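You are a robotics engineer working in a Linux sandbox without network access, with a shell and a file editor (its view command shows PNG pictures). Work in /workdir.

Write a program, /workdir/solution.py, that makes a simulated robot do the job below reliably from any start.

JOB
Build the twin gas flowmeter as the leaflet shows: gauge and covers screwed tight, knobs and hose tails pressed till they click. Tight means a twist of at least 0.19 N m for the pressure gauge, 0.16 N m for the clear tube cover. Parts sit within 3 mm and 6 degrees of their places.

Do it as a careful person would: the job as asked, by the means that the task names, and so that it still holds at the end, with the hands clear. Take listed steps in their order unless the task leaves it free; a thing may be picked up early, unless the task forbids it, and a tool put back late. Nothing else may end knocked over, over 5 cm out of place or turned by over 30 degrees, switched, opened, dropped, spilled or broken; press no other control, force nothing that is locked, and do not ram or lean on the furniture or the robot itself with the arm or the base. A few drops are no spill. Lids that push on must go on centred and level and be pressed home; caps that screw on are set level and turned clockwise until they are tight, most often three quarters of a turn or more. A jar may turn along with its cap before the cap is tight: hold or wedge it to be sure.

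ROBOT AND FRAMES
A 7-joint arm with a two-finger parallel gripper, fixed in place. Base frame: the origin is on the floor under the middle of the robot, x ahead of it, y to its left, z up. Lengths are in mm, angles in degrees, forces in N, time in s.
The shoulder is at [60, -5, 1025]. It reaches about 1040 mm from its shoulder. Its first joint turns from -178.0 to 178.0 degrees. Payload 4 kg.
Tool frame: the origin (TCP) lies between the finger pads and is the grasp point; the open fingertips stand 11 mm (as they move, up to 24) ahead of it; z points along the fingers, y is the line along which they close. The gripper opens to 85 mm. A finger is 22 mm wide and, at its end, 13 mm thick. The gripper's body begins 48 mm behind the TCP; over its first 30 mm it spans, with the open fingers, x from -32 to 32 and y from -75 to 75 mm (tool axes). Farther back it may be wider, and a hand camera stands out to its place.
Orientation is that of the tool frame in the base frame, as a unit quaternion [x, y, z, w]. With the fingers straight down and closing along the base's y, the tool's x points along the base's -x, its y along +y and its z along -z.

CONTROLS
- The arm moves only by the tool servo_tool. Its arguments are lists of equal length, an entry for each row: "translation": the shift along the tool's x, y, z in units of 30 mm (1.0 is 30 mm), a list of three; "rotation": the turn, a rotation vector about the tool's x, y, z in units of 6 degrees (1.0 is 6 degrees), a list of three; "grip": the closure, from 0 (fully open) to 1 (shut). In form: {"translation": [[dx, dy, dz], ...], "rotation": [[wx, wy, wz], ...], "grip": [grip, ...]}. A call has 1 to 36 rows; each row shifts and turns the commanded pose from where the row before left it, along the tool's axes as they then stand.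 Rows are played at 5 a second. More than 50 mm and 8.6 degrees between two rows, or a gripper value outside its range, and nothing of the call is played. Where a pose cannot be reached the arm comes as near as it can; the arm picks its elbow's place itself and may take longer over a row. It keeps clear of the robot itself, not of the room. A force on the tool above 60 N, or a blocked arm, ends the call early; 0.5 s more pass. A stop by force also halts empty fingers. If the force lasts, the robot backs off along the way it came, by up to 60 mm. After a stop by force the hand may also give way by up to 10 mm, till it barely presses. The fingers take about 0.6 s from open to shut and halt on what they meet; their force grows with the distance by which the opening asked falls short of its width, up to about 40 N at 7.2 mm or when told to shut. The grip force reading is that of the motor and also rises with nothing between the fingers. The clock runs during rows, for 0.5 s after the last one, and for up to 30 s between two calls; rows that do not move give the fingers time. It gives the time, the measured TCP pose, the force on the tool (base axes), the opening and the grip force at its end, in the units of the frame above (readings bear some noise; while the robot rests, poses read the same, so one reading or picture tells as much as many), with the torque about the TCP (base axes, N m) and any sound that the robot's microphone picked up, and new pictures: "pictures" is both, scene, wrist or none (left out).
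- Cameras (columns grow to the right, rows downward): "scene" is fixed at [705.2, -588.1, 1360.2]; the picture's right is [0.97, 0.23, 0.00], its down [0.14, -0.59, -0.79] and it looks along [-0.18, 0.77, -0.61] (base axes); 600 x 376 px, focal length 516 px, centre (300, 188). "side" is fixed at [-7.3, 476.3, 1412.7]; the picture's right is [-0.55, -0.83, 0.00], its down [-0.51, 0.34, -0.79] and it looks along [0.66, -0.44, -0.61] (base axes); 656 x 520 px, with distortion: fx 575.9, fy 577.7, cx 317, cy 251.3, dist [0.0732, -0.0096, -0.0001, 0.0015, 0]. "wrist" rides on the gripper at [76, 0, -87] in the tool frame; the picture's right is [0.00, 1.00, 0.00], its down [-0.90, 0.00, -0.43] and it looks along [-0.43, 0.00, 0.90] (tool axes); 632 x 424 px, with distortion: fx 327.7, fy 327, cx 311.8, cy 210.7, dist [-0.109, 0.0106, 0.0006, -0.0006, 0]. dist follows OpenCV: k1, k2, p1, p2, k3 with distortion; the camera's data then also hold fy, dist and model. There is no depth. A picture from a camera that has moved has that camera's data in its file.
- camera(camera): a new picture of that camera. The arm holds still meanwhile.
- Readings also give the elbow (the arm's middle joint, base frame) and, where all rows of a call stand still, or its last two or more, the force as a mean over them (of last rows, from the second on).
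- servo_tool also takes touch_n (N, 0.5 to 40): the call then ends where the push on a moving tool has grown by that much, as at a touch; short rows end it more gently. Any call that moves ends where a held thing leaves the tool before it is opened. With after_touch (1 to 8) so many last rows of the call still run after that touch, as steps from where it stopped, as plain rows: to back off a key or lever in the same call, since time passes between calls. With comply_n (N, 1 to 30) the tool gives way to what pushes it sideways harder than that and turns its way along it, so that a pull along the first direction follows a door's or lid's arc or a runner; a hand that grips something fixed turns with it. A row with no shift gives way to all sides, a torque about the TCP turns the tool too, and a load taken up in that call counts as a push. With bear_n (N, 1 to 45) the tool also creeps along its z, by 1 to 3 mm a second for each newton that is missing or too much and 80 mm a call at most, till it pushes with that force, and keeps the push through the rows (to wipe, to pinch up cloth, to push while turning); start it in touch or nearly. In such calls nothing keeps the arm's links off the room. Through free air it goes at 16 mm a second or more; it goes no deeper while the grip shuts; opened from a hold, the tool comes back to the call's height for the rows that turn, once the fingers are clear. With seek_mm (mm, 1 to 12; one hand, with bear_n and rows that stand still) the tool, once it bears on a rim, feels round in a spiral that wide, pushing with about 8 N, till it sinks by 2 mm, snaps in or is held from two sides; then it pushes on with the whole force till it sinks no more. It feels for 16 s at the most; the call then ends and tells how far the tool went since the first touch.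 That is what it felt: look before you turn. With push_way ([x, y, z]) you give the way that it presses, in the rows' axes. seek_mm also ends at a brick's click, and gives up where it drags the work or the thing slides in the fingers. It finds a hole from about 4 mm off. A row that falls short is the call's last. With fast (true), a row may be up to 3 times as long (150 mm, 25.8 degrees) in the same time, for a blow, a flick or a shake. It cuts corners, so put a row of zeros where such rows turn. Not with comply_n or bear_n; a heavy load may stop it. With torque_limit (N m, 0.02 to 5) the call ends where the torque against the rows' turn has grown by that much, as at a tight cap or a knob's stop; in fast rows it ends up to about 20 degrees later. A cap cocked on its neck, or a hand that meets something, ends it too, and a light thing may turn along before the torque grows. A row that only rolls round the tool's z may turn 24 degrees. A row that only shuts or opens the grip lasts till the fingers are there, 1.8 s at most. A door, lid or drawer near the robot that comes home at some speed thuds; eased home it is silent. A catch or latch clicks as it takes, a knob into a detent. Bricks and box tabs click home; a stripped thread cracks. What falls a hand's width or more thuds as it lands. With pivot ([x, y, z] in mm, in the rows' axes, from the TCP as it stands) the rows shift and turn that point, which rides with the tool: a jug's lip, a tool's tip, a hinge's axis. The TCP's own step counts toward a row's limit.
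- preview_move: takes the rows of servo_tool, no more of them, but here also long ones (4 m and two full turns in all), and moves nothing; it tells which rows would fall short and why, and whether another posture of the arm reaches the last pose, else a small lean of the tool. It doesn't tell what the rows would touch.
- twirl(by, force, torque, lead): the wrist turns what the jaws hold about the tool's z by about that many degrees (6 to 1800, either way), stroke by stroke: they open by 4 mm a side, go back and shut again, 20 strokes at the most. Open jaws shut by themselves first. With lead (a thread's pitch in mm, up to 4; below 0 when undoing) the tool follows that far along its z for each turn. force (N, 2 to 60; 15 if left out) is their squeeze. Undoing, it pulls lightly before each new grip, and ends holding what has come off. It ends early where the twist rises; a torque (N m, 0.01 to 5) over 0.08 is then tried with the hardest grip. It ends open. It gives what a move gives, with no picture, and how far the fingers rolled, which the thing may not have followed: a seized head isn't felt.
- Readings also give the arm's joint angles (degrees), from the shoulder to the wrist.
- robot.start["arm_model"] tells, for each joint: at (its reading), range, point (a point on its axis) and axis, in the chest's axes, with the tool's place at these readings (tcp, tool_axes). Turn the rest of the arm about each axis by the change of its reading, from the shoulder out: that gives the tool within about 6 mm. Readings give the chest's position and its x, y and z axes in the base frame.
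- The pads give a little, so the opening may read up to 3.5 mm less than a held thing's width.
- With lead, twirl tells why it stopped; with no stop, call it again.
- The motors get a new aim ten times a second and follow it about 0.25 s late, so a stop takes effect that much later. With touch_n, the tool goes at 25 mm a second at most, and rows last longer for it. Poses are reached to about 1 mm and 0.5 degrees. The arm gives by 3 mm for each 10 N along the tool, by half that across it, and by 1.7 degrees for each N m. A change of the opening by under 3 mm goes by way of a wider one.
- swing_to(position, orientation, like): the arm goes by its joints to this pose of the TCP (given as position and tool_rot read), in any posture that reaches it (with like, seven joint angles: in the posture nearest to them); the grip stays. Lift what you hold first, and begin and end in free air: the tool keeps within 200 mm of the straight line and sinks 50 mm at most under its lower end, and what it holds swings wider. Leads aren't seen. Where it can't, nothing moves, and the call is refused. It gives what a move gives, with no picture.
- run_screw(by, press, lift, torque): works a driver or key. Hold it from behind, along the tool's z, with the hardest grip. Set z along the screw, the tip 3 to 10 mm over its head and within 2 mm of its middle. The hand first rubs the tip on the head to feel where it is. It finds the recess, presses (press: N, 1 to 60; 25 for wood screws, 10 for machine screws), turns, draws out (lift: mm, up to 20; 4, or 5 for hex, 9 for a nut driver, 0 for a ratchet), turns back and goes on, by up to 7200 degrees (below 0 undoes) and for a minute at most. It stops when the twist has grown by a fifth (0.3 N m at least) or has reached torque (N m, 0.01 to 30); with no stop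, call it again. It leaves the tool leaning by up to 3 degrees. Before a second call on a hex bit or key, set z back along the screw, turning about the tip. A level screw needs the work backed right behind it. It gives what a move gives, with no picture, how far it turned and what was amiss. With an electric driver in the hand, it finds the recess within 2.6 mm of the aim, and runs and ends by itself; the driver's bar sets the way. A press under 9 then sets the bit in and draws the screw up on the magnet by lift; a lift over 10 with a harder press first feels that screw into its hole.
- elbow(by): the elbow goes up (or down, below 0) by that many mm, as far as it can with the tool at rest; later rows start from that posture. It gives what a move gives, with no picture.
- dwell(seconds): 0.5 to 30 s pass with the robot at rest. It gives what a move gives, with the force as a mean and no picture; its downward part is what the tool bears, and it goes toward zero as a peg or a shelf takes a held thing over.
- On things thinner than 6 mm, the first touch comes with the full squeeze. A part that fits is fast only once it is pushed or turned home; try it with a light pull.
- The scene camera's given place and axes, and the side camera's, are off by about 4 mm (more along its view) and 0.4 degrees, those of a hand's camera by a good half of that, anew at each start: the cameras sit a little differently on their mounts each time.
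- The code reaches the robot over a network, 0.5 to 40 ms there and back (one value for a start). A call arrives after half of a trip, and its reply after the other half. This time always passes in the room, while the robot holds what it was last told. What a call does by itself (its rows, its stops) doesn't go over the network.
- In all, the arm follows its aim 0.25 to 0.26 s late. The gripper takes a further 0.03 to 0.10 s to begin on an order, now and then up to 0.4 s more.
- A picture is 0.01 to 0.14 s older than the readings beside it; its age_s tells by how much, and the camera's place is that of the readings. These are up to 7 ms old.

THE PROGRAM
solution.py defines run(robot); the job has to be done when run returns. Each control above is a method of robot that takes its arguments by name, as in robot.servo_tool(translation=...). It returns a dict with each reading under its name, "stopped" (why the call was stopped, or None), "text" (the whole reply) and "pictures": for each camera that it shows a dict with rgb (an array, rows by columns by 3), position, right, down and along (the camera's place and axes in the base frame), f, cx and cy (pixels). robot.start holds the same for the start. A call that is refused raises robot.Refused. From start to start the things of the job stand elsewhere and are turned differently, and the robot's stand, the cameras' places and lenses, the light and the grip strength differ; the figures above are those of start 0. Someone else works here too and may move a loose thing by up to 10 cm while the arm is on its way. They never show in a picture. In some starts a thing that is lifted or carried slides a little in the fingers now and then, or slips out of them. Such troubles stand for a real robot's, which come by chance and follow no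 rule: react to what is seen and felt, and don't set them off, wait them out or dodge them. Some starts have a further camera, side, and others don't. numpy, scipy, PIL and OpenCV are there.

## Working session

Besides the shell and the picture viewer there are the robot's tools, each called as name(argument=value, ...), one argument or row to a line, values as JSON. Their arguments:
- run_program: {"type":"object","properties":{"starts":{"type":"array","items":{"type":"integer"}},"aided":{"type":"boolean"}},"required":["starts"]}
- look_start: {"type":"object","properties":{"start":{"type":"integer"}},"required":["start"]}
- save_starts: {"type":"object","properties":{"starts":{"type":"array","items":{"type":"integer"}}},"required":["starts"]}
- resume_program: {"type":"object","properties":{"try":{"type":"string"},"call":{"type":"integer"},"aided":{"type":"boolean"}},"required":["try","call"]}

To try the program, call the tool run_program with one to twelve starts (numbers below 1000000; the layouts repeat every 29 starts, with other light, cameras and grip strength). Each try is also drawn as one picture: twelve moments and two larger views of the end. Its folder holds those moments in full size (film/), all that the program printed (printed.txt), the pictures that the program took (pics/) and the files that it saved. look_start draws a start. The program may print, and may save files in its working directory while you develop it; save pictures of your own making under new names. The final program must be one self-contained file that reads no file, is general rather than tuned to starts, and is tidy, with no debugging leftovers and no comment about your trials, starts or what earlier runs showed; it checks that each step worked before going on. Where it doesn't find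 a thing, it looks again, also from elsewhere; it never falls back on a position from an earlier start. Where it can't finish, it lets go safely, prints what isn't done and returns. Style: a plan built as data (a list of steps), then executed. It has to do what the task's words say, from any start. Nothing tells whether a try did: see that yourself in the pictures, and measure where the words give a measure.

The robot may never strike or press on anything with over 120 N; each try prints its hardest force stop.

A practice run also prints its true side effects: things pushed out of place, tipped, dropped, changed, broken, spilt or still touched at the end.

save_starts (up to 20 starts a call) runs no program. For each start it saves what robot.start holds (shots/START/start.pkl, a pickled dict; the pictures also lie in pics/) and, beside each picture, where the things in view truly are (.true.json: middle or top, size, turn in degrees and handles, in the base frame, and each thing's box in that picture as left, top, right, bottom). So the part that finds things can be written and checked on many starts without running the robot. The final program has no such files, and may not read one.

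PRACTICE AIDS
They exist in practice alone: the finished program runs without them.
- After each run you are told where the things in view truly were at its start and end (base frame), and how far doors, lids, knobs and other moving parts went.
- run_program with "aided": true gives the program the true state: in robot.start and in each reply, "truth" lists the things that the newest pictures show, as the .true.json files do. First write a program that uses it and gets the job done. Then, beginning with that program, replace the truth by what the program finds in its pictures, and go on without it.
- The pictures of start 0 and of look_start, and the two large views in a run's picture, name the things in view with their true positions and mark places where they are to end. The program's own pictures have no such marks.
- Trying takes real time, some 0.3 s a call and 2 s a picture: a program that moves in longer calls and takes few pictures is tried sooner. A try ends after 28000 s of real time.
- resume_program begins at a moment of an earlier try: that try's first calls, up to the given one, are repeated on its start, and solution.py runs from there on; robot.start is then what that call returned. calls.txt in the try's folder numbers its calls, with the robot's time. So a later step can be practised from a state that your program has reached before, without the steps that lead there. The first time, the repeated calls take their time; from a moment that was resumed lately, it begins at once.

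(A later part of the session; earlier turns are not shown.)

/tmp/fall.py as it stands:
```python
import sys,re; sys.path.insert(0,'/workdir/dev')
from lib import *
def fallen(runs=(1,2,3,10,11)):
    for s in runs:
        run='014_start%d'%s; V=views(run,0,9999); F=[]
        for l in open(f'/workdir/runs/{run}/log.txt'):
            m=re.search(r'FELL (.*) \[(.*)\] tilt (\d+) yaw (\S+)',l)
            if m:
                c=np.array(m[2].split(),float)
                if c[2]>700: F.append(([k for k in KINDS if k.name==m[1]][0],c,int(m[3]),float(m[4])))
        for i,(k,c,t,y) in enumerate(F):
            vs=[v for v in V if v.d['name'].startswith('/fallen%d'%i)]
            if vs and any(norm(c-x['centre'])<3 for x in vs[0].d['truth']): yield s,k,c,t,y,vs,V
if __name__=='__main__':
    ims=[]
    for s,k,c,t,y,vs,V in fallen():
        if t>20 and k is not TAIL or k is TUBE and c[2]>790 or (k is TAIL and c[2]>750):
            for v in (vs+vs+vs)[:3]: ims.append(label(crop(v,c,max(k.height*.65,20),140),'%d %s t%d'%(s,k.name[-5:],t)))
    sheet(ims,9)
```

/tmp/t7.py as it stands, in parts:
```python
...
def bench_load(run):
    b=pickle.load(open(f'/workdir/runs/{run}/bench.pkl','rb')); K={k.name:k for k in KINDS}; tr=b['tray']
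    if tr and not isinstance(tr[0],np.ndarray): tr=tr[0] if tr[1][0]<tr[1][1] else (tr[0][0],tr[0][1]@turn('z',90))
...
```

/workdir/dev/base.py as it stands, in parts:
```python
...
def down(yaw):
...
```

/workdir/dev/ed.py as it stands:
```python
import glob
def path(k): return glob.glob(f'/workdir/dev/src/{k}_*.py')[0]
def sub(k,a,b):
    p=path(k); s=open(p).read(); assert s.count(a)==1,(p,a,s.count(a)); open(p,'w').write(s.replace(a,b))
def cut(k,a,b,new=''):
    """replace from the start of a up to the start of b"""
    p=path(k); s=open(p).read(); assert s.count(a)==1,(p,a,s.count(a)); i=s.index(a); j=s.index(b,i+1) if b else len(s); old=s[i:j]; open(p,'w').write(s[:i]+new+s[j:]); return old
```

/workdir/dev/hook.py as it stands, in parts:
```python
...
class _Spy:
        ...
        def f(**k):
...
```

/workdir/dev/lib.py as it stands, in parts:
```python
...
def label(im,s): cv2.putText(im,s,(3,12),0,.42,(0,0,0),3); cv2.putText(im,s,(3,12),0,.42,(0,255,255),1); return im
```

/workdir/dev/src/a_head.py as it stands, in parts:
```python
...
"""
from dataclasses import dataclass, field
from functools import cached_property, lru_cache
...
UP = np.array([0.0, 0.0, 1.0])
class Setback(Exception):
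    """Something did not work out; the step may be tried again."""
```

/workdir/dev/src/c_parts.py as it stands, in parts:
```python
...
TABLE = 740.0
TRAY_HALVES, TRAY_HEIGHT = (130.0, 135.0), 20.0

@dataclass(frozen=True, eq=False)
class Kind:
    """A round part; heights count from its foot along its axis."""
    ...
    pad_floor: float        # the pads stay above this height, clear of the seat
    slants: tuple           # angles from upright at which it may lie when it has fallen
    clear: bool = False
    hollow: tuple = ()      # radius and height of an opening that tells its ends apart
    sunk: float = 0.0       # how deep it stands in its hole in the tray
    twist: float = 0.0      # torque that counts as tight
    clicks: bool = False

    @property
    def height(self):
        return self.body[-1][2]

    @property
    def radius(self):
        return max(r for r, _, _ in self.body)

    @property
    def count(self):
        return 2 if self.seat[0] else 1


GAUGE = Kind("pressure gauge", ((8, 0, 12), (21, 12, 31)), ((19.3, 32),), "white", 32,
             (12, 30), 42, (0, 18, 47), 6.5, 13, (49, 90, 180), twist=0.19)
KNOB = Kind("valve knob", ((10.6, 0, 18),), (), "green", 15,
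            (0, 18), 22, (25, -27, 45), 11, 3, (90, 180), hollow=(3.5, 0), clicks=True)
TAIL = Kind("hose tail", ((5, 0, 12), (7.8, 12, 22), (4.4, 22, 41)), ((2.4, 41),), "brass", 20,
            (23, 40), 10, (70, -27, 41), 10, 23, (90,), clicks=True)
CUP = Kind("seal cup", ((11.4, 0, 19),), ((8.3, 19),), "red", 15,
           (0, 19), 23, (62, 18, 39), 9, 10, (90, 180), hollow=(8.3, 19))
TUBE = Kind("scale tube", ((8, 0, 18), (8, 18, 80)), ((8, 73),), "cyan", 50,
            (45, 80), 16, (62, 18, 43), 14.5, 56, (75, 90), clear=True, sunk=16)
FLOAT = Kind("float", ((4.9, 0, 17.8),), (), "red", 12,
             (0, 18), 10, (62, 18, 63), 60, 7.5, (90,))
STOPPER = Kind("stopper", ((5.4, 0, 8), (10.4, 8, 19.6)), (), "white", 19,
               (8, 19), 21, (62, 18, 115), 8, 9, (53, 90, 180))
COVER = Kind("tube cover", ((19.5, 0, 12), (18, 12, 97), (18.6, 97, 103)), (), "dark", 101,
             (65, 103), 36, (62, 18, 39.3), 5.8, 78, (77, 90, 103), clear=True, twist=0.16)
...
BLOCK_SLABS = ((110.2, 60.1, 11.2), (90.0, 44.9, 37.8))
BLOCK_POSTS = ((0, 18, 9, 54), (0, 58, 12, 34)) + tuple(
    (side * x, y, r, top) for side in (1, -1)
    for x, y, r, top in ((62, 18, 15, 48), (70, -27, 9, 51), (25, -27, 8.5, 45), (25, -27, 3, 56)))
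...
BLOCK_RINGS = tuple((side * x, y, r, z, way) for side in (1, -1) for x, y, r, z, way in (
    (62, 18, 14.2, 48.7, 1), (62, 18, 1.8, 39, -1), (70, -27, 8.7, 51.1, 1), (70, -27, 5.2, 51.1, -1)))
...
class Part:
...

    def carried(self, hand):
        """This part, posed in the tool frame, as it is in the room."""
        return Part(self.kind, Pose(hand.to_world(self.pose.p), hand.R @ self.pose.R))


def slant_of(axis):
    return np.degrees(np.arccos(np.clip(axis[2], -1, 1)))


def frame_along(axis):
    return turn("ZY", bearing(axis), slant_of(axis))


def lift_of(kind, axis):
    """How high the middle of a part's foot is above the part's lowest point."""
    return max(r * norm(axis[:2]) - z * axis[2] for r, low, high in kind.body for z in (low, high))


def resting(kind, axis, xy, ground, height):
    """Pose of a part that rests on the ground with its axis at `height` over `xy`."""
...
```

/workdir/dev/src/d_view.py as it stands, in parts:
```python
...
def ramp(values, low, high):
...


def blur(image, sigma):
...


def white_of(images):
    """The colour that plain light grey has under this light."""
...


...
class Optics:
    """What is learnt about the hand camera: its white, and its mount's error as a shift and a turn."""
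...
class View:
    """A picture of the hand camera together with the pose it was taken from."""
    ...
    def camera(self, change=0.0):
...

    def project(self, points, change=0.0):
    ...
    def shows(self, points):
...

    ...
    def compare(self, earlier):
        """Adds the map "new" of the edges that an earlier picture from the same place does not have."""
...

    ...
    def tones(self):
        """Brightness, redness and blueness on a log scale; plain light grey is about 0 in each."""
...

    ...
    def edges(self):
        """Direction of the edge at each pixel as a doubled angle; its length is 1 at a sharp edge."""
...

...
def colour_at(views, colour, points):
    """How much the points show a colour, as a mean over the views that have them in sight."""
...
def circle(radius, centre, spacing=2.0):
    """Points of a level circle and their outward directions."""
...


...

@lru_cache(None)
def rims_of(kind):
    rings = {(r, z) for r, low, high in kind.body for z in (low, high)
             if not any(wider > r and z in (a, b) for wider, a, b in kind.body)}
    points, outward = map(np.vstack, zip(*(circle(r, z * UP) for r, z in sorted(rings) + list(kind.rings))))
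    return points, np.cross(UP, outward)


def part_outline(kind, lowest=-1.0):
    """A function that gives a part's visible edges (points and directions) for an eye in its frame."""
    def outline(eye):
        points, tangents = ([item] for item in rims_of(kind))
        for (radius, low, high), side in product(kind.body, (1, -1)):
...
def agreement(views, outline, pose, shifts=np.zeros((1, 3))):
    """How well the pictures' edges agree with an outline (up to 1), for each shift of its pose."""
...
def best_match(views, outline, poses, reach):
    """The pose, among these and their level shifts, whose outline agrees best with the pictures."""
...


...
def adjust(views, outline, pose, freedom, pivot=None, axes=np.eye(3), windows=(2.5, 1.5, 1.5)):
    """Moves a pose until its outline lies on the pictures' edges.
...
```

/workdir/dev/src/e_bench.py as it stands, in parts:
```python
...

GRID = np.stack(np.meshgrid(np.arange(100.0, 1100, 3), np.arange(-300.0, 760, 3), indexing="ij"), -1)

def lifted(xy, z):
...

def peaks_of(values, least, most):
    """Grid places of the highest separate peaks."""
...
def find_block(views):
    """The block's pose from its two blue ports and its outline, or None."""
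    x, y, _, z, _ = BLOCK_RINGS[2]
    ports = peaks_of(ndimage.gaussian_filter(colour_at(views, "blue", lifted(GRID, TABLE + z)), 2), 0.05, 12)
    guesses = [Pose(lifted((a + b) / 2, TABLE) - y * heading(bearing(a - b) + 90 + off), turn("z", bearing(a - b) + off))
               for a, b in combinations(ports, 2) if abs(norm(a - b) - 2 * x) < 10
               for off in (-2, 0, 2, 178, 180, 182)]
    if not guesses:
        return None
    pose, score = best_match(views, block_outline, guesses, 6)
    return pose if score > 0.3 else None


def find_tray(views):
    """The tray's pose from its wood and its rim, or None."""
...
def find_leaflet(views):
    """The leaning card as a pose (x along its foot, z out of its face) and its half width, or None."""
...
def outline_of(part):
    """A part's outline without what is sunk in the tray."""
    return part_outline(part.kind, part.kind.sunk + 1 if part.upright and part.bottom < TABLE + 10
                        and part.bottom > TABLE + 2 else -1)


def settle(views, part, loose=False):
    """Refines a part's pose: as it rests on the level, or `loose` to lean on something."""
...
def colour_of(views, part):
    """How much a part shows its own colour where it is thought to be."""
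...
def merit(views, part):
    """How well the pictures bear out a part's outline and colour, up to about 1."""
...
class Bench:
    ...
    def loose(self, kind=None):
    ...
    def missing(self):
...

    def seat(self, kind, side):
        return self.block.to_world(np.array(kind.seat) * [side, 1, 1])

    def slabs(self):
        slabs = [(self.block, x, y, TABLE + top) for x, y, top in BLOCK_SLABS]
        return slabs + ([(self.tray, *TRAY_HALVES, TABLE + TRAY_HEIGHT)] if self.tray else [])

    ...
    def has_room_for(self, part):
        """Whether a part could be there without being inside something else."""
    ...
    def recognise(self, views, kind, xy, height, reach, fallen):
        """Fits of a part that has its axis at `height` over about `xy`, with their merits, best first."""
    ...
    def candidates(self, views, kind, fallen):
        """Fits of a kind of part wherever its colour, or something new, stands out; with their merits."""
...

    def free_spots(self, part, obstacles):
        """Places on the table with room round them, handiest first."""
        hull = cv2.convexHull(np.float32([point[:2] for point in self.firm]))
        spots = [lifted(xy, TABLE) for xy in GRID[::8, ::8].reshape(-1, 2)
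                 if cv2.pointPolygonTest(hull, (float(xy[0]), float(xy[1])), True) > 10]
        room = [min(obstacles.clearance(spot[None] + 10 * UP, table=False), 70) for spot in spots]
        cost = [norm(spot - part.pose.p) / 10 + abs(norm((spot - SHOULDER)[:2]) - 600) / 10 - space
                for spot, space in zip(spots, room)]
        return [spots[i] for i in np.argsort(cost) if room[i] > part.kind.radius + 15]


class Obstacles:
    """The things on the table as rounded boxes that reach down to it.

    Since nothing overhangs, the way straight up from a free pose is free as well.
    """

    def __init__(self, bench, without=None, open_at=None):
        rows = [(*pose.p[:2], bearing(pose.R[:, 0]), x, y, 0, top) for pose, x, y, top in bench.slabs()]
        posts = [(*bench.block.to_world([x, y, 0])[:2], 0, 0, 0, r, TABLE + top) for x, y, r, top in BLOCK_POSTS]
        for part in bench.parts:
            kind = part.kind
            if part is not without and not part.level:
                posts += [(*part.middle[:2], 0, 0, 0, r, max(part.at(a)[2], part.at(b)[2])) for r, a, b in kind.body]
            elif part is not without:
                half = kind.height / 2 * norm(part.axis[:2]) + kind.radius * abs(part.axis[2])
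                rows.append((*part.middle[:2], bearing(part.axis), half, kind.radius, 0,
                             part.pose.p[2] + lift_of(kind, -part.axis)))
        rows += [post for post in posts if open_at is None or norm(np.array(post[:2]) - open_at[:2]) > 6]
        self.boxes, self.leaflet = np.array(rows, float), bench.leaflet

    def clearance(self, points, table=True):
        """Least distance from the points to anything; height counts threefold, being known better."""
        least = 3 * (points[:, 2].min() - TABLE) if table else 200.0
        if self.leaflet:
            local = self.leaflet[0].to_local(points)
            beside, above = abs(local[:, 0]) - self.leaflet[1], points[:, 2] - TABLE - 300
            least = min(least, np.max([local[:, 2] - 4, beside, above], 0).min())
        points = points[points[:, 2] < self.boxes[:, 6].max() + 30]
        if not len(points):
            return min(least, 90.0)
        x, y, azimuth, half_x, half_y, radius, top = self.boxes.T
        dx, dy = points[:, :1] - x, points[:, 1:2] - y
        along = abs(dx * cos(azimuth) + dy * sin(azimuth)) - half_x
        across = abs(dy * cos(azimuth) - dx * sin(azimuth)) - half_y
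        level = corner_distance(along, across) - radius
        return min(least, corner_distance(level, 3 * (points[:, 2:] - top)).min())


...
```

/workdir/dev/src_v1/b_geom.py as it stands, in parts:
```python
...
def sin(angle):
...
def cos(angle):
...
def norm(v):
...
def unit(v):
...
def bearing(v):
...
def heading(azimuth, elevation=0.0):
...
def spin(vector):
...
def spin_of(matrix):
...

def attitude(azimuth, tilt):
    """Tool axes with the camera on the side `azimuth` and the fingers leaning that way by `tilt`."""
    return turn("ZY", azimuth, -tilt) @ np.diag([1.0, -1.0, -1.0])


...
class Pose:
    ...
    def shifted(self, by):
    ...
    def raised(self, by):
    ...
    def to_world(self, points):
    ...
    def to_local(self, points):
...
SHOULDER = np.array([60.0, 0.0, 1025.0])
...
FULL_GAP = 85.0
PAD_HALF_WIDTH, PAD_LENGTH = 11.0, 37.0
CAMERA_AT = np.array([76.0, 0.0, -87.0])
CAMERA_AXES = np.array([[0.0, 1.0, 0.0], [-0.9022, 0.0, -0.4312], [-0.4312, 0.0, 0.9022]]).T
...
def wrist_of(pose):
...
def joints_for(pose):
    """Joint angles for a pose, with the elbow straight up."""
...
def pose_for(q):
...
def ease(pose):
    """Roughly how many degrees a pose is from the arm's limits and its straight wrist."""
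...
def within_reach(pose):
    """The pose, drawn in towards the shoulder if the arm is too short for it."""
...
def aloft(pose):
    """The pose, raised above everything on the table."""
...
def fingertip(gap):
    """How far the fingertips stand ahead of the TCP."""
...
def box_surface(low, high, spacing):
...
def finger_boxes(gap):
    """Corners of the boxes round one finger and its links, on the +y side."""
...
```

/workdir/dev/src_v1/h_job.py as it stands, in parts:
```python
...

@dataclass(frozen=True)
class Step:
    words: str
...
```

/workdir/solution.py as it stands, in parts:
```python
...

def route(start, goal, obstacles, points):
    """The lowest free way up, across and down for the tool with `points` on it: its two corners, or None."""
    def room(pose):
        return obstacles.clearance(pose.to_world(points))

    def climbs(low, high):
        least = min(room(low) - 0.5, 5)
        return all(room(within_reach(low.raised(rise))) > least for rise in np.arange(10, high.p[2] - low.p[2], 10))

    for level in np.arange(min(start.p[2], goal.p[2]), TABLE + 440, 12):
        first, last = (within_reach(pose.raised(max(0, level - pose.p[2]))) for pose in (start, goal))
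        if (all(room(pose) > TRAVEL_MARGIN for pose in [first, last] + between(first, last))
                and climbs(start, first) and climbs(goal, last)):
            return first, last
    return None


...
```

View /workdir/v/a.png

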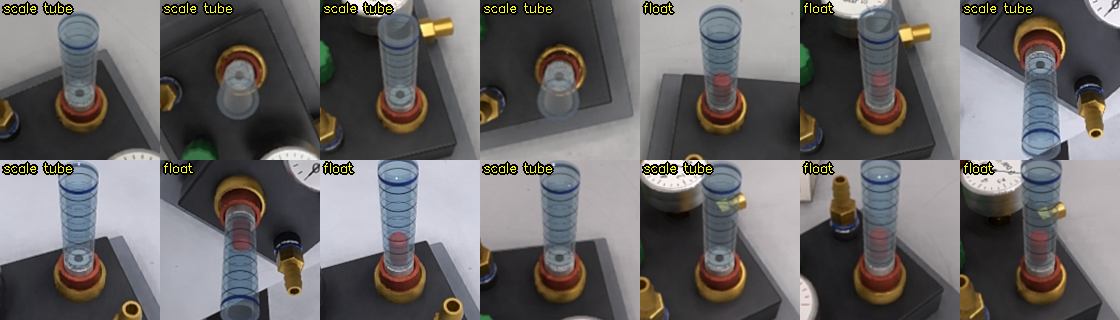

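```bash
cd /workdir/dev; cat > /tmp/e1.py <<'E'
import sys; sys.path.insert(0,'/workdir/dev')
from ed import *
# geometry
cut('b','@lru_cache(None)\ndef hand_points',None,'''@lru_cache(None)
def hand_points(*gaps):
    """Points on the hand's surface in the tool frame, with the fingers at each of these gaps."""
    finger = np.vstack([box_surface(*box, step) for gap in gaps
                        for box, step in zip(finger_boxes(gap), (4, 9, 15, 15, 15, 15))])
    body = [((-32, -45, -78), (32, 45, -48)), ((-42, -42, -310), (42, 42, -78)),
            ((-57, -22, -125), (-35, 22, -70)), ((35, -28, -125), (100, 28, -75)),
            ((35, -46, -175), (82, 46, -115))]
    return np.vstack([finger, finger * [1, -1, 1]] + [box_surface(*box, 18) for box in body])


''')
sub('b','''def attitude(azimuth, tilt):''','''def wrapped(angle):
    return (angle + 180) % 360 - 180


def attitude(azimuth, tilt):''')
sub('b','''@dataclass(frozen=True, eq=False)
class Pose:''','''def azimuth_of(R):
    return bearing(R[:, 1]) + 90


def tool_up(tilt):
    """The room's up direction in the frame of a tool that leans by `tilt`."""
    return np.array([sin(tilt), 0.0, -cos(tilt)])


def lean_of(axis):
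    """The tool's tilt at which an axis in its frame points straight up."""
    return np.degrees(np.arctan2(axis[0], -axis[2]))


@dataclass(frozen=True, eq=False)
class Pose:''')
sub('c','''    def carried(self, hand):
        """This part, posed in the tool frame, as it is in the room."""
        return Part(self.kind, Pose(hand.to_world(self.pose.p), hand.R @ self.pose.R))
''','''    def carried(self, hand):
        """This part, posed in the tool frame, as it is in the room."""
        return Part(self.kind, Pose(hand.to_world(self.pose.p), hand.R @ self.pose.R))

    def gripped(self, hand):
        """This part in the tool frame, once the fingers have centred and squared it."""
        axis = hand.R.T @ self.axis
        axis = unit(axis * ([0, 1, 0] if abs(axis[1]) > 0.7 else [1, 0, 1]))
        middle = hand.to_local(self.middle) * [1, 0, 1]
        return Part(self.kind, Pose(middle - self.kind.height / 2 * axis, frame_along(axis)))

    def surface(self):
        return self.pose.to_world(np.vstack([circle(r, z * UP, 6)[0] for r, low, high in self.kind.body
                                             for z in np.linspace(low, high, 5)]))
''')
sub('c','''    @property
    def count(self):''','''    @property
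    def bulk(self):
        """Its stoutest cylinder."""
        return max(self.body, key=lambda cylinder: cylinder[0] ** 2 * (cylinder[2] - cylinder[1]))

    @property
    def count(self):''')
# bench
sub('e','''blue = None''','''''') if False else None
sub('e','''    """The block's pose from its two blue ports and its outline, or None."""
    x, y, _, z, _ = BLOCK_RINGS[2]
    ports = peaks_of(ndimage.gaussian_filter(colour_at(views, "blue", lifted(GRID, TABLE + z)), 2), 0.05, 12)
''','''    """The block's pose from its outline and its two blue ports, or the hose tails in them; else None."""
    x, y, _, z, _ = BLOCK_RINGS[2]
    ports = np.vstack([peaks_of(blur(colour_at(views, colour, lifted(GRID, TABLE + height)), 2), 0.05, 12)
                       for colour, height in (("blue", z), (TAIL.colour, TAIL.seat[2] + TAIL.mark))])
''')
sub('e','''    return part_outline(part.kind, part.kind.sunk + 1 if part.upright and part.bottom < TABLE + 10
                        and part.bottom > TABLE + 2 else -1)
''','''    sunk = part.upright and abs(part.bottom + part.kind.sunk - TABLE - TRAY_HEIGHT) < 1
    return part_outline(part.kind, part.kind.sunk + 1 if sunk and part.kind.sunk else -1)
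''')
sub('e','''@dataclass
class Bench:''','''def convincing(kind):
    """The merit that a close look must give; clear parts show fainter edges."""
    return 0.22 if kind.clear else 0.32


def holds_float(views, seat):
    """Whether a tube is redder at the float's place than higher up."""
    low, high = (np.mean([view.pick(view.tones[..., 1], view.project(circle(2, seat + z * UP)[0])) for view in views])
                 for z in (FLOAT.height - 3, FLOAT.height + 12))
    return low - high > 0.17


@dataclass
class Bench:''')
sub('e','''    def seat(self, kind, side):
        return self.block.to_world(np.array(kind.seat) * [side, 1, 1])
''','''    def fitted(self, kind, side):
        return next((part for part in self.parts if part.kind is kind and part.side == side), None)

    def seat(self, kind, side):
        return self.block.to_world(np.array(kind.seat) * [side, 1, 1])

    def mouth(self, kind, side):
        """Where a part's foot first meets its seat."""
        return self.seat(kind, side) + kind.travel * UP

    def is_at_seat(self, part, side):
        return part.upright and norm((part.pose.p - self.seat(part.kind, side))[:2]) < 4

    def safe_level(self):
        """The height above which the hand cannot meet a part whose place is not known."""
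        return TABLE + max([TRAY_HEIGHT + kind.height for kind in self.missing()], default=0)
''')
cut('e','    def free_spots','class Obstacles','''    def free_spots(self, part, obstacles):
        """Places on the table with room round them, handiest first."""
        hull = cv2.convexHull(np.float32([point[:2] for point in self.firm]))
        spots = [lifted(xy, TABLE) for xy in GRID[::8, ::8].reshape(-1, 2)
                 if cv2.pointPolygonTest(hull, (float(xy[0]), float(xy[1])), True) > 10]
        room = [min(obstacles.clearance(spot[None] + 10 * UP, table=False), 70) for spot in spots]
        cost = [norm(spot - part.pose.p) / 10 + abs(norm((spot - SHOULDER)[:2]) - 600) / 10 - space
                for spot, space in zip(spots, room)]
        return [spots[i] for i in np.argsort(cost) if room[i] > part.kind.radius + 15]


''')
cut('e','    def __init__(self, bench, without','        if self.leaflet:','''    def __init__(self, bench, without=(), open_at=None, also=(), floor=TABLE):
        rows = [(*pose.p[:2], bearing(pose.R[:, 0]), x, y, 0, top) for pose, x, y, top in bench.slabs()]
        posts = [(*bench.block.to_world([x, y, 0])[:2], 0, 0, 0, r, TABLE + top) for x, y, r, top in BLOCK_POSTS]
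        for part in [part for part in bench.parts if part not in without] + list(also):
            kind = part.kind
            if part.level:
                half = kind.height / 2 * norm(part.axis[:2]) + kind.radius * abs(part.axis[2])
                rows.append((*part.middle[:2], bearing(part.axis), half, kind.radius, 0,
                             part.pose.p[2] + lift_of(kind, -part.axis)))
            else:
                posts += [(*part.middle[:2], 0, 0, 0, r, max(part.at(a)[2], part.at(b)[2])) for r, a, b in kind.body]
        rows += [post for post in posts if open_at is None or norm(np.array(post[:2]) - open_at[:2]) > 6]
        self.boxes, self.leaflet, self.floor = np.array(rows, float), bench.leaflet, floor

    def clearance(self, points, table=True):
        """Least distance from the points to anything; height counts threefold, being known better."""
        least = 3 * (points[:, 2].min() - self.floor) if table else 200.0
''')
E
python /tmp/e1.py
cat > src/f_plan.py <<'E'
# ---------------------------------------------------------------- choosing grips, viewpoints and paths

LOOK_MARGIN, TRAVEL_MARGIN, FINGER_MARGIN, SNUG_MARGIN = 12.0, 15.0, 2.5, 0.8
WIDE_PLAY, RELEASE_PLAY, SNUG_PLAY = 13.0, 7.0, 4.0
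SLIDE = 8.0             # how far a part may have slid down in the fingers unnoticed


@dataclass
class Transfer:
    """How a part is taken and where it is put."""
    pick: Pose
    place: Pose
    opening: float
    width: float
    sweep: tuple = (0, 0)   # how far the hand may turn from `place` about the part, either way


def foot_in_hand(kind, axis, stretch, width, floors, asides=range(-14, 15), overhang=0.0):
    """Where a part's foot should be in the tool frame for the longest hold, and that hold's length.

    `axis` is the part's in the tool frame. The middle of the `stretch` that may be held comes to one of `asides`
    from the pads' middle. `floors` pairs each tilt that the tool will have with the height that the pads must
    then keep over the part's lowest point. A hold may lie past the pads' ends by `overhang`.
    """
    (low, high), tip = stretch, fingertip(width)
    middles = np.array([(x, 0, tip - depth) for x in asides for depth in np.arange(-6, 24, 0.5)])
    feet = middles - (low + high) / 2 * axis
    allowed = np.ones(len(feet), bool)
    for tilt, floor in floors:
        up = tool_up(tilt)
        lowest = min(np.array([side * PAD_HALF_WIDTH, 0, tip]) @ up for side in (1, -1))
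        allowed &= lowest - feet @ up + lift_of(kind, np.array([norm(np.cross(axis, up)), 0, axis @ up])) >= floor
    half, along = (high - low) / 2, axis
    if abs(axis[1]) > 0.7:
        half, along = min(kind.body[0][0], kind.body[-1][0]), tool_up(floors[0][0])
    line = middles[:, None] + np.arange(0.25 - half, half, 0.5)[:, None] * along
    inside = (ramp(PAD_HALF_WIDTH - abs(line[..., 0]), 0, 4) * ramp(tip + overhang - line[..., 2], 0, 1)
              * ramp(line[..., 2] - tip + PAD_LENGTH - 8, 0, 1))
    hold = inside.sum(1) / 2 * allowed
    centring = abs((line[..., 0] * inside).sum(1) / (inside.sum(1) + 1e-9)) + abs(tip - 11 - middles[:, 2]) / 4
    best = (np.minimum(hold, 24) - 0.05 * centring).argmax()
    return feet[best], hold[best]


def strain(pose, points, obstacles, headroom, margin=FINGER_MARGIN):
    """How awkward a pose of the hand is; infinite where it is not to be had."""
    free = min(ease(pose), ease(pose.raised(headroom)))
    room = obstacles.clearance(pose.to_world(points)) if free > 0 else -1
    if room < margin:
        return np.inf
    return max(0, 8 - room) ** 2 / 5 + max(0, 20 - free) / 10


def round_about(point, step):
    return bearing(point - SHOULDER) + np.arange(-180, 181, step)


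def holding(foot, azimuth, tilt, foot_in_tool):
    R = attitude(azimuth, tilt)
    return Pose(foot - R @ foot_in_tool, R)


def easiest(poses, *conditions):
    costs = [strain(pose, *conditions) for pose in poses]
    costs = [cost + abs(joints_for(pose)[6]) / 300 if cost < np.inf else cost for cost, pose in zip(costs, poses)]
    return min(costs), poses[int(np.argmin(costs))]


def cheapest(options):
    return min(options, key=lambda option: option[0])


def best_pick(part, azimuths, tilt, foot, width, obstacles, snug=False):
    """The cost, the pose and the opening of the easiest way to get the fingers round a part."""
    poses, options = [holding(part.pose.p, azimuth, tilt, foot) for azimuth in azimuths], []
    for play in (WIDE_PLAY, RELEASE_PLAY, SNUG_PLAY)[:2 + snug]:
        opening = min(width + play, FULL_GAP)
        cost, pose = easiest(poses, hand_points(width, opening), obstacles, 30, SNUG_MARGIN if snug else FINGER_MARGIN)
        options.append((cost + 25 / play - 25 / WIDE_PLAY, pose, opening))
    return cheapest(options)


def best_sweep(poses, points, obstacles, headroom, travel):
    """Of poses round a screwed part, the widest free run and the pose in it at which to set the part on."""
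    labels, count = ndimage.label([strain(pose, points, obstacles, travel) < 5 for pose in poses])
    if not count:
        return np.inf, None, None
    run = np.flatnonzero(labels == np.bincount(labels[labels > 0]).argmax())
    cost, place = easiest([poses[i] for i in run], points, obstacles, headroom)
    at, span = poses.index(place), 10 * (len(run) - 1)
    return cost + 400 / min(span + 1, 200), place, (10 * (run[0] - at), 10 * (run[-1] - at))


def approach_height(kind):
    """How far above its seat a part's foot is clear of everything that is fitted before it."""
    return (STOPPER.seat[2] + STOPPER.height - kind.seat[2] if kind is COVER else kind.travel) + 14


def plan_fitting(bench, part, side):
    """The best way to take an upright part to its seat, or None."""
    kind, seat = part.kind, bench.seat(part.kind, side)
    at_pick, at_seat = Obstacles(bench, [part], part.pose.p), Obstacles(bench, [part], seat)
    headroom, points = approach_height(kind), hand_points(kind.width + RELEASE_PLAY)
    if kind is FLOAT:
        seat, headroom = bench.mouth(kind, side) - kind.pad_floor * UP, 20
    best, least = None, np.inf
    for tilt, spare in product(range(0, 61, 5), (0, 3, 6)):
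        foot, hold = foot_in_hand(kind, tool_up(tilt), kind.band, kind.width, [(tilt, kind.pad_floor + spare)])
        cost = tilt / 15 + 25 / max(hold, 0.1)
        if hold < 4 or cost >= least:
            continue
        poses = [holding(seat, azimuth, tilt, foot) for azimuth in round_about(seat, 10)]
        at_place, place, sweep = (best_sweep(poses, points, at_seat, headroom, kind.travel) if kind.twist
                                  else (*easiest(poses, points, at_seat, headroom), (0, 0)))
        if cost + at_place < least:
            at_start, pick, opening = best_pick(part, round_about(part.pose.p, 15), tilt, foot, kind.width, at_pick)
            if cost + at_place + at_start < least:
                best, least = Transfer(pick, place, opening, kind.width, sweep), cost + at_place + at_start
    return best


def can_be_stood_up(axis, point):
    return any(ease(Pose(point + 25 * UP, attitude(bearing(axis) + back, tilt))) > 6
               for back, tilt in ((180, 50), (180, 55), (0, -40), (0, -35)))


def plan_set_down(held, width, tilt, spots, obstacles):
    """The cost and the pose of the best way to put a held part on one of the spots, with the tool at `tilt`."""
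    kind, points, best = held.kind, hand_points(min(width + WIDE_PLAY, FULL_GAP)), (np.inf, None)
    for spot in spots[:80:4]:
        poses = []
        for azimuth in round_about(spot, 15):
            axis = attitude(azimuth, tilt) @ held.axis
            rest = Part(kind, resting(kind, axis, spot[:2], TABLE, kind.height / 2))
            if not rest.level or (can_be_stood_up(axis, spot) and obstacles.clearance(rest.surface(), False) > 15):
                pose = holding(rest.pose.p, azimuth, tilt, held.pose.p)
                poses.append(pose.raised(max(0, TABLE + 2.5 - pose.to_world(points)[:, 2].min())))
        if poses:
            best = cheapest([best, easiest(poses, points, obstacles, 40)])
        if best[0] < 1.5:
            break
    return best


def ways_to_take(part, endwise):
    """Sets of azimuths from which the hand can close on a part, with the stretch that it holds and the width."""
    radius, *stretch = part.kind.bulk
    if not part.level:
        return [(round_about(part.pose.p, 15), stretch, 2 * radius)]
    ways = [([bearing(part.axis) + side], stretch, 2 * radius) for side in (0, 180)]
    if endwise and abs(part.axis[2]) < 0.3 and part.kind.height + SNUG_PLAY <= FULL_GAP:
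        ways += [([bearing(part.axis) + side], (0, part.kind.height), part.kind.height) for side in (90, -90)]
    return ways


def picks_for_turning(part, slants, obstacles, snug):
    """Ways to take a part so that it can be put down at one of `slants` from upright, with their costs."""
    kind = part.kind
    floors = (1.2, 3, 7, BLOCK_SLABS[0][2] + 1, TRAY_HEIGHT + 1) if snug else (1.5, 3, 6, 9)
    asides = ([0], [-4], [4], [-7.5], [7.5], [-14], [14]) if snug else (range(-14, 15),)
    for (azimuths, stretch, width), tilt in product(ways_to_take(part, snug), range(-40, 61, 10 if snug else 5)):
        axis = attitude(azimuths[0], tilt).T @ part.axis
        endwise = abs(axis[1]) > 0.7
        afters = [max(tilt, 0)] if endwise else [wrapped(lean_of(axis) - slant) for slant in slants]
        for after, floor, aside in product(afters, floors, asides):
            if not -42 < after < 62 or (snug and abs(after - tilt) > 55):
                continue
            limits = [(tilt, floor), (after, -1.5 if kind is FLOAT else min(floor, 2.5))]
            foot, hold = foot_in_hand(kind, axis, stretch, width, limits, aside, snug * kind.radius / 7)
            if hold > 3:
                cost, pick, opening = best_pick(part, azimuths, tilt, foot, width, obstacles, snug)
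                cost += 25 / hold + (abs(tilt) + abs(after)) / 30 + snug * abs(aside[0]) / 5
                if cost < np.inf:
                    yield cost, pick, opening, width, after


def plan_turning(bench, part, slants, snug, without=()):
    """The best way to take a part and put it down in the open at one of `slants` from upright, or None."""
    obstacles = Obstacles(bench, [part, *without])
    picks = sorted(picks_for_turning(part, slants, obstacles, snug), key=lambda option: option[0])
    spots = bench.free_spots(part, Obstacles(bench)) if picks else []
    best, least = None, np.inf
    for cost, pick, opening, width, after in picks[:8]:
        if cost < least - 1:
            at_place, place = plan_set_down(part.gripped(pick), width, after, spots, obstacles)
            if cost + at_place < least:
                best, least = Transfer(pick, place, opening, width), cost + at_place
    return best


def viewpoint(target, wish, distance, obstacles, screens, unlike=None, slant=0.0):
    """A free pose, turned as nearly like `wish` as may be, from which the camera has `target` in plain sight.

    If it can be, the line of sight is at least `slant` from the vertical and well away from that of the view `unlike`.
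    """
    options = []
    for R in [wish] + [attitude(azimuth, tilt) for azimuth in round_about(target, 20) for tilt in range(-30, 61, 10)]:
        sight = R @ CAMERA_AXES @ unit(np.array([0, -0.1, 1]))
        apart = np.degrees(np.arccos(min(sight @ unit(target - unlike.camera().p), 1))) if unlike else 90
        hidden = screens.clearance(target - np.arange(15, 160, 5)[:, None] * sight) < 8
        cost = norm(spin_of(wish.T @ R)) + 12 * (max(0, slant - slant_of(-sight)) + max(0, 35 - apart)) + 400 * hidden
        options += [(cost + further, Pose(target - (distance + further) * sight - R @ CAMERA_AT, R))
                    for further in (0, 20, 45, 80, 130)]
    for _, pose in sorted(options, key=lambda option: option[0]):
        if (ease(pose) > 3 and joints_for(pose)[5] > 28
                and obstacles.clearance(pose.to_world(hand_points(FULL_GAP))) > LOOK_MARGIN):
            return pose
    raise Setback("there is no place to look from")


def straight(start, goal, step):
    """Poses along the straight way, close enough together for one row each."""
    about = spin_of(start.R.T @ goal.R)
    count = 1 + int(max(norm(goal.p - start.p) / step, norm(about) / 8))
    return [Pose(start.p + (goal.p - start.p) * i / count, start.R @ spin(about * i / count))
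            for i in range(1, count + 1)]


def between(start, goal):
    """Poses along the joints' straight way, close enough together for one row each."""
    a, b = joints_for(start), joints_for(goal)
    count = 1 + int(max(norm(goal.p - start.p) / 25, abs(a - b).max() / 6, norm(spin_of(start.R.T @ goal.R)) / 6))
    return [pose_for(a + (b - a) * i / count) for i in range(1, count + 1)]


def route(start, goal, obstacles, points):
    """The lowest free way up, across and down for the tool with `points` on it: its two corners, or None."""
    def room(pose):
        return obstacles.clearance(pose.to_world(points(pose)))

    def climbs(low, high):
        least = min(room(low) - 0.5, 5)
        return all(room(within_reach(low.raised(rise))) > least for rise in np.arange(10, high.p[2] - low.p[2], 10))

    for level in np.arange(min(start.p[2], goal.p[2]), TABLE + 440, 12):
        first, last = (within_reach(pose.raised(max(0, level - pose.p[2]))) for pose in (start, goal))
        if (all(room(pose) > TRAVEL_MARGIN for pose in [first, last] + between(first, last))
                and climbs(start, first) and climbs(goal, last)):
            return first, last
    return None


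E
python - <<'E'
import sys; sys.path.insert(0,'/workdir/dev')
from ed import *
sub('f','''def route(start, goal, obstacles, points):
    """The lowest free way up, across and down for the tool with `points` on it: its two corners, or None."""
    def room(pose):
        return obstacles.clearance(pose.to_world(points(pose)))
''','''def route(start, goal, obstacles, hand, load):
    """The lowest free way up, across and down for the points of the hand and its load: its two corners, or None."""
    def room(pose):
        return obstacles.clearance(np.vstack([pose.to_world(hand), pose.to_world(load) - SLIDE * UP]))
''')
E
cat > src/g_arm.py <<'E'
# ---------------------------------------------------------------- moving the arm

class Arm:
    """Moves that are reckoned from the measured pose, the latest readings, and what the hand holds."""

    def __init__(self, robot):
        self.robot, self.optics = robot, Optics()
        self.opening, self.clicked = FULL_GAP, False
        self.held, self.width = None, 0.0       # the part in the hand, posed in the tool frame, and its width
        self.read(robot.start)

    def read(self, reply):
        self.pose = Pose(np.array(reply["position"], float), Rotation.from_quat(reply["tool_rot"]).as_matrix())
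        self.gap, self.joints = reply["finger_gap"], np.array(reply["joint angles"])
        self.force = np.array(reply.get("mean force", reply["contact_force"]), float)
        self.torque, self.stopped = np.array(reply["ft_torque"], float), reply.get("stopped")
        self.clicked |= any(sound in str(reply.get("heard")) for sound in ("snap", "click"))
        if self.held and self.gap < 0.4 * self.width:
            name, self.held = self.held.kind.name, None
            raise Setback(f"the {name} slipped out of the fingers")

    @property
    def foot(self):
        """Where the held part's foot is, unless it has slid."""
        return self.pose.to_world(self.held.pose.p)

    def follow(self, poses, **limits):
        """Goes through poses, a row to each; tells whether it got to the end."""
        path = [self.pose]
        for pose in poses:
            path += straight(path[-1], pose, 45)
        steps = list(zip(path, path[1:]))
        for first in range(0, len(steps), 36):
            rows = steps[first:first + 36]
            self.read(self.robot.servo_tool(
                translation=[(a.to_local(b.p) / 30).tolist() for a, b in rows],
                rotation=[(spin_of(a.R.T @ b.R) / 6).tolist() for a, b in rows],
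                grip=[float(np.clip(1 - self.opening / FULL_GAP, 0, 1))] * len(rows), **limits))
            if self.stopped:
                return False
        return True

    def move(self, goal, step=20.0, rest=0, **limits):
        return self.follow(straight(self.pose, goal, step) + [goal] * rest, **limits)

    def lift(self, by, step, **limits):
        return self.move(self.pose.raised(by), step, **limits)

    def set_fingers(self, opening):
        self.opening = min(opening, FULL_GAP)
        self.follow([self.pose] * 3)

    def glide(self, point, target, heights, touch):
        """Brings a point of the tool down on `target` by way of heights over it; False if it meets something."""
        return all(self.move(self.pose.shifted(target + height * UP - self.pose.to_world(point)), 2.5, touch_n=touch)
                   for height in heights)

    def rise(self):
        self.lift(20, 8)
        self.move(aloft(self.pose))

    def swing(self, goal):
        """Goes to a pose by way of free air, and gets the arm into its usual posture there."""
        self.rise()
        for drawn_in in (0, 40, 90):
            over = aloft(goal).shifted(-drawn_in * heading(bearing(wrist_of(goal))))
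            try:
                self.read(self.robot.swing_to(position=over.p.tolist(), like=joints_for(over).tolist(),
                                              orientation=Rotation.from_matrix(over.R).as_quat().tolist()))
            except self.robot.Refused:
                self.follow(between(self.pose, aloft(pose_for(joints_for(self.pose) * [1, 1, 1, 1, 0.5, 1, 0.5]))))
                continue
            self.follow(straight(self.pose, aloft(goal), 20) + straight(aloft(goal), goal, 20))
            return
        raise Setback("the arm finds no way")

    def in_posture(self):
        return abs(self.joints[2]) < 45 and self.joints[5] > 10 and abs(self.joints[6] - joints_for(self.pose)[6]) < 35

    def straighten(self):
        """Puts the elbow back on top."""
        if abs(self.joints[2]) > 25:
            self.read(self.robot.elbow(by=150))

    def travel(self, goal, obstacles, opening=None):
        """Takes the hand and its load to a free pose, and sets the fingers on the way."""
        hand = hand_points(round(self.gap), round(opening or self.gap))
        corners = route(self.pose, goal, obstacles, hand, self.held.surface() if self.held else np.zeros((0, 3)))
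        if corners is None:
            raise Setback("there is no free way for the hand")
        first, last = corners
        arrived = norm(first.p - self.pose.p) < 1 or self.move(first)
        self.opening = opening or self.opening
        if not (arrived and self.follow(between(self.pose, last) + [last])):
            raise Setback(f"the move was cut short ({self.stopped})")
        self.straighten()
        if norm(self.pose.p - last.p) > 10 or norm(spin_of(self.pose.R.T @ last.R)) > 4 or not self.in_posture():
            self.swing(last)
        if norm(self.pose.p - last.p) > 2.5 and norm(goal.p - last.p) > 1:
            self.move(last)
        if not self.move(goal, 15):
            raise Setback(f"the move was cut short ({self.stopped})")

    def look(self):
        picture = self.robot.camera(camera="wrist")["pictures"]["wrist"]
        return View(picture, self.pose.p, self.gap, self.optics)


E
cat > src/h_eye.py <<'E'
# ---------------------------------------------------------------- looking round

SURE, LIKELY = 0.42, 0.12       # merits from afar: a part is there, or the place is worth a closer look
SURVEY = [(560, azimuth, 90, 15) for azimuth in range(-6, 80, 14)] + [(700, azimuth, 0, 30) for azimuth in (48, 28, 8)]
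WIDER_SURVEY = ([(760, azimuth, 0, 30) for azimuth in range(-20, 90, 18)]
                + [(480, azimuth, -90, 15) for azimuth in range(90, -30, -20)])


def survey_pose(radius, azimuth, side, tilt):
    R = attitude(azimuth + side, tilt)
    return Pose(lifted((SHOULDER + radius * heading(azimuth))[:2], TABLE + 430) - R @ CAMERA_AT, R)


class Lookout:
    """Keeps the bench up to date with the hand camera."""

    def __init__(self, arm, bench):
        self.arm, self.bench = arm, bench
        self.first_views = []

    def sweep(self, stations):
        """Pictures from high above."""
        arm, views = self.arm, []
        for pose in (survey_pose(*station) for station in stations):
            if views:
                arm.follow(between(arm.pose, pose) + [pose])
                arm.straighten()
            else:
                arm.rise()
                arm.opening = FULL_GAP
                arm.swing(pose)
            views.append(arm.look())
        return views

    def look_at(self, target, wish, distance=165, subject=(), **wishes):
        obstacles = Obstacles(self.bench, also=subject, floor=self.bench.safe_level())
        pose = viewpoint(target, wish, distance, obstacles, Obstacles(self.bench, subject, target), **wishes)
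        self.arm.travel(pose, obstacles, FULL_GAP)
        return self.arm.look()

    def two_looks(self, part, target, wish, distance, slant=0.0):
        first = self.look_at(target, wish, distance, [part], slant=slant)
        return [first, self.look_at(target, first.tool.R, distance, [part], slant=slant, unlike=first)]

    def survey(self):
        """Finds the block, the tray, the leaflet and the parts, and learns the camera's mount on the block."""
        bench, views = self.bench, []
        bench.parts = []
        for stations in (SURVEY, WIDER_SURVEY):
            views += self.sweep(stations)
            self.arm.optics.white = white_of([view.rgb for view in views[:7]])
            bench.block, bench.leaflet = find_block(views), find_leaflet(views)
            if bench.block and bench.leaflet:
                break
        if not bench.block:
            raise Setback("the block is not in sight")
        self.first_views = views[:len(SURVEY)]
        self.calibrate(views)
        views += self.views_of_block()
        self.calibrate(views)
        bench.tray = find_tray(views)
        self.find_missing(views, trusting=True)
        bench.note_table()

    def views_of_block(self):
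        middle = self.bench.block.to_world([0, 0, 40])
        radial = bearing(middle - SHOULDER)
        wishes = ((100, 10, 200), (50, 10, 240), (0, 0, 200), (0, 45, 210), (-50, 10, 240), (-100, 10, 200))
        return [self.look_at(middle, attitude(radial + side, tilt), distance) for side, tilt, distance in wishes]

    def calibrate(self, views):
        bench = self.bench
        bench.block = adjust(views, block_outline, bench.block, (5, 5, 0, 0, 0, 3, 2, 2, 2, 0.3, 0.3, 0.3),
                             windows=(16, 8, 4, 3, 2, 1.5, 1.5))
        if agreement(views, block_outline, bench.block)[0] < 0.5:
            raise Setback("the block does not match its pictures")

    def take_stock(self):
        """Sees whether everything is still where it was, and forgets the parts that are not; gives its views."""
        bench, views = self.bench, self.sweep(SURVEY)
        for view, earlier in zip(views, self.first_views):
            view.compare(earlier)
        bench.tray = find_tray(views) or bench.tray
        bench.parts = [part for part in bench.parts if part.side or still_there(views, part)]
        block = find_block(views)
        if block and norm(block.to_world(np.eye(3) * 100) - bench.block.to_world(np.eye(3) * 100)).max() > 6:
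            bench.move_block(block)
            bench.move_block(adjust(self.views_of_block(), block_outline, block, (5, 5, 0, 0, 0, 3),
                                    windows=(8, 4, 3, 2, 1.5, 1.5)))
        for side in (-1, 1):
            for part in filter(None, (bench.fitted(kind, side) for kind in (COVER, STOPPER, FLOAT, TUBE))):
                if part.kind is COVER or self.inspect(part.kind, side):
                    break
                bench.parts.remove(part)
        return views

    def find_missing(self, views, trusting=False):
        """Accounts for every part, looking closer and from elsewhere as needed; the tall ones come first."""
        bench = self.bench
        for attempt in range(2):
            if attempt and bench.missing():
                views = self.sweep(WIDER_SURVEY)
            for fallen in (False, True):
                for kind in sorted(bench.missing(), key=lambda kind: -kind.height):
                    self.search(views, kind, fallen, trusting and not fallen and kind is not STOPPER)
        if bench.missing():
            raise Setback("not in sight: " + ", ".join(kind.name for kind in bench.missing()))

    def search(self, views, kind, fallen, trusting):
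        """Goes through the likeliest places of a kind of part until all of that kind are found."""
        bench = self.bench
        fits = sorted(bench.candidates(views, kind, fallen), key=lambda fit: -fit[1])
        for guess, score in fits[:4]:
            if score > (LIKELY if fallen else 2 * LIKELY) and kind in bench.missing() and bench.has_room_for(guess):
                part = guess if trusting and score > SURE else self.study(guess)
                if part and bench.has_room_for(part):
                    bench.parts.append(part)

    def study(self, guess):
        """Tells from two sides how a part rests near a guessed place; None if it is not there."""
        kind, middle = guess.kind, guess.middle
        views = self.two_looks(guess, middle, attitude(bearing(middle - SHOULDER), 15), 160 + kind.height / 2)
        fits = self.bench.recognise(views, kind, middle[:2], kind.height / 2, 8 + kind.height / 10, True)
        leaning = [settle(views, part, loose=True) for part, _ in fits[:3] if part.level]
        part, score = max(fits + [(part, merit(views, part) - 0.06) for part in leaning], key=lambda fit: fit[1])
        return part if score > convincing(kind) else None

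    def sight(self, part, wish):
        """Takes a close look at a loose part just before it is taken."""
        views = [self.look_at(part.at(part.kind.mark), wish, subject=[part])]
        found = settle(views, Part(part.kind, best_match(views, outline_of(part), [part.pose], 4)[0]))
        if merit(views, found) < 0.8 * convincing(part.kind):
            self.bench.parts.remove(part)
            raise Setback(f"the {part.kind.name} is no longer where it was")
        part.pose = found.pose

    def inspect(self, kind, side):
        """Looks at a seat from two sides; gives the part that is on it, as it stands, or None."""
        home = Part(kind, Pose(self.bench.seat(kind, side), np.eye(3)))
        reach = 0 if kind is FLOAT else kind.travel
        views = self.two_looks(Part(kind, home.pose.raised(reach)), home.at(kind.mark), self.arm.pose.R, 165, 35)
        if kind is FLOAT:
            return home if holds_float(views, home.pose.p) else None
        outline, rises = part_outline(kind), np.arange(-2, reach + 2, 0.5)[:, None] * UP
        guess = home.pose.shifted(rises[agreement(views, outline, home.pose, rises).argmax()])
        part = Part(kind, adjust(views, outline, guess, (1, 1, 3, 1, 1, 0), home.middle))
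        present = agreement(views, outline, part.pose)[0] > 0.25 and colour_of(views, part) > 0.04
        return part if present else None


E
cat > src/i_job.py <<'E'
# ---------------------------------------------------------------- the work

PITCH = 1.5
ATTEMPTS = 5            # at any one step
TURNINGS = (((0,), False), ((90, -90), False), ((0, 90, -90, 180), True))       # slants to reach; snug grips too
FEELING = [radius * heading(azimuth) for radius, step in ((0, 360), (1.2, 60), (2.4, 45), (0, 360))
           for azimuth in range(0, 360, step)]


class Job:
    """The handling of the parts."""

    def __init__(self, robot):
        self.arm, self.bench = Arm(robot), Bench()
        self.lookout = Lookout(self.arm, self.bench)

    def has_done(self, step):
        return bool(self.bench.fitted(step.kind, step.side) if step.kind else self.bench.firm)

    def survey(self, *_):
        self.lookout.survey()

    # -- taking and putting down

    def take(self, part, plan):
        """Looks at a part, plans with `plan` how to move it, and closes the fingers on it; None if there is no way."""
        arm, kind, transfer = self.arm, part.kind, plan()
        if transfer:
            self.lookout.sight(part, transfer.pick.R)
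            transfer = plan()
        if not transfer:
            return None
        arm.travel(transfer.pick.raised(35), Obstacles(self.bench), transfer.opening)
        self.bench.parts.remove(part)
        arm.glide(np.zeros(3), transfer.pick.p, (15, 6, 2, 0), 5)
        if arm.pose.p[2] > transfer.pick.p[2] + 2.5:
            raise Setback(f"the fingers met something beside the {kind.name}")
        arm.set_fingers(0)
        if not -4.5 < arm.gap - transfer.width < 3:
            arm.set_fingers(transfer.opening)
            raise Setback(f"the fingers did not close on the {kind.name}")
        arm.held, arm.width = part.gripped(arm.pose), transfer.width
        return transfer

    def carry(self, goal):
        self.arm.lift(8 + SLIDE + self.arm.held.kind.sunk, 6)
        self.arm.travel(goal, Obstacles(self.bench))

    def let_go(self, play=RELEASE_PLAY):
        """Opens the fingers and takes them off the part; gives the part as it was left."""
        arm = self.arm
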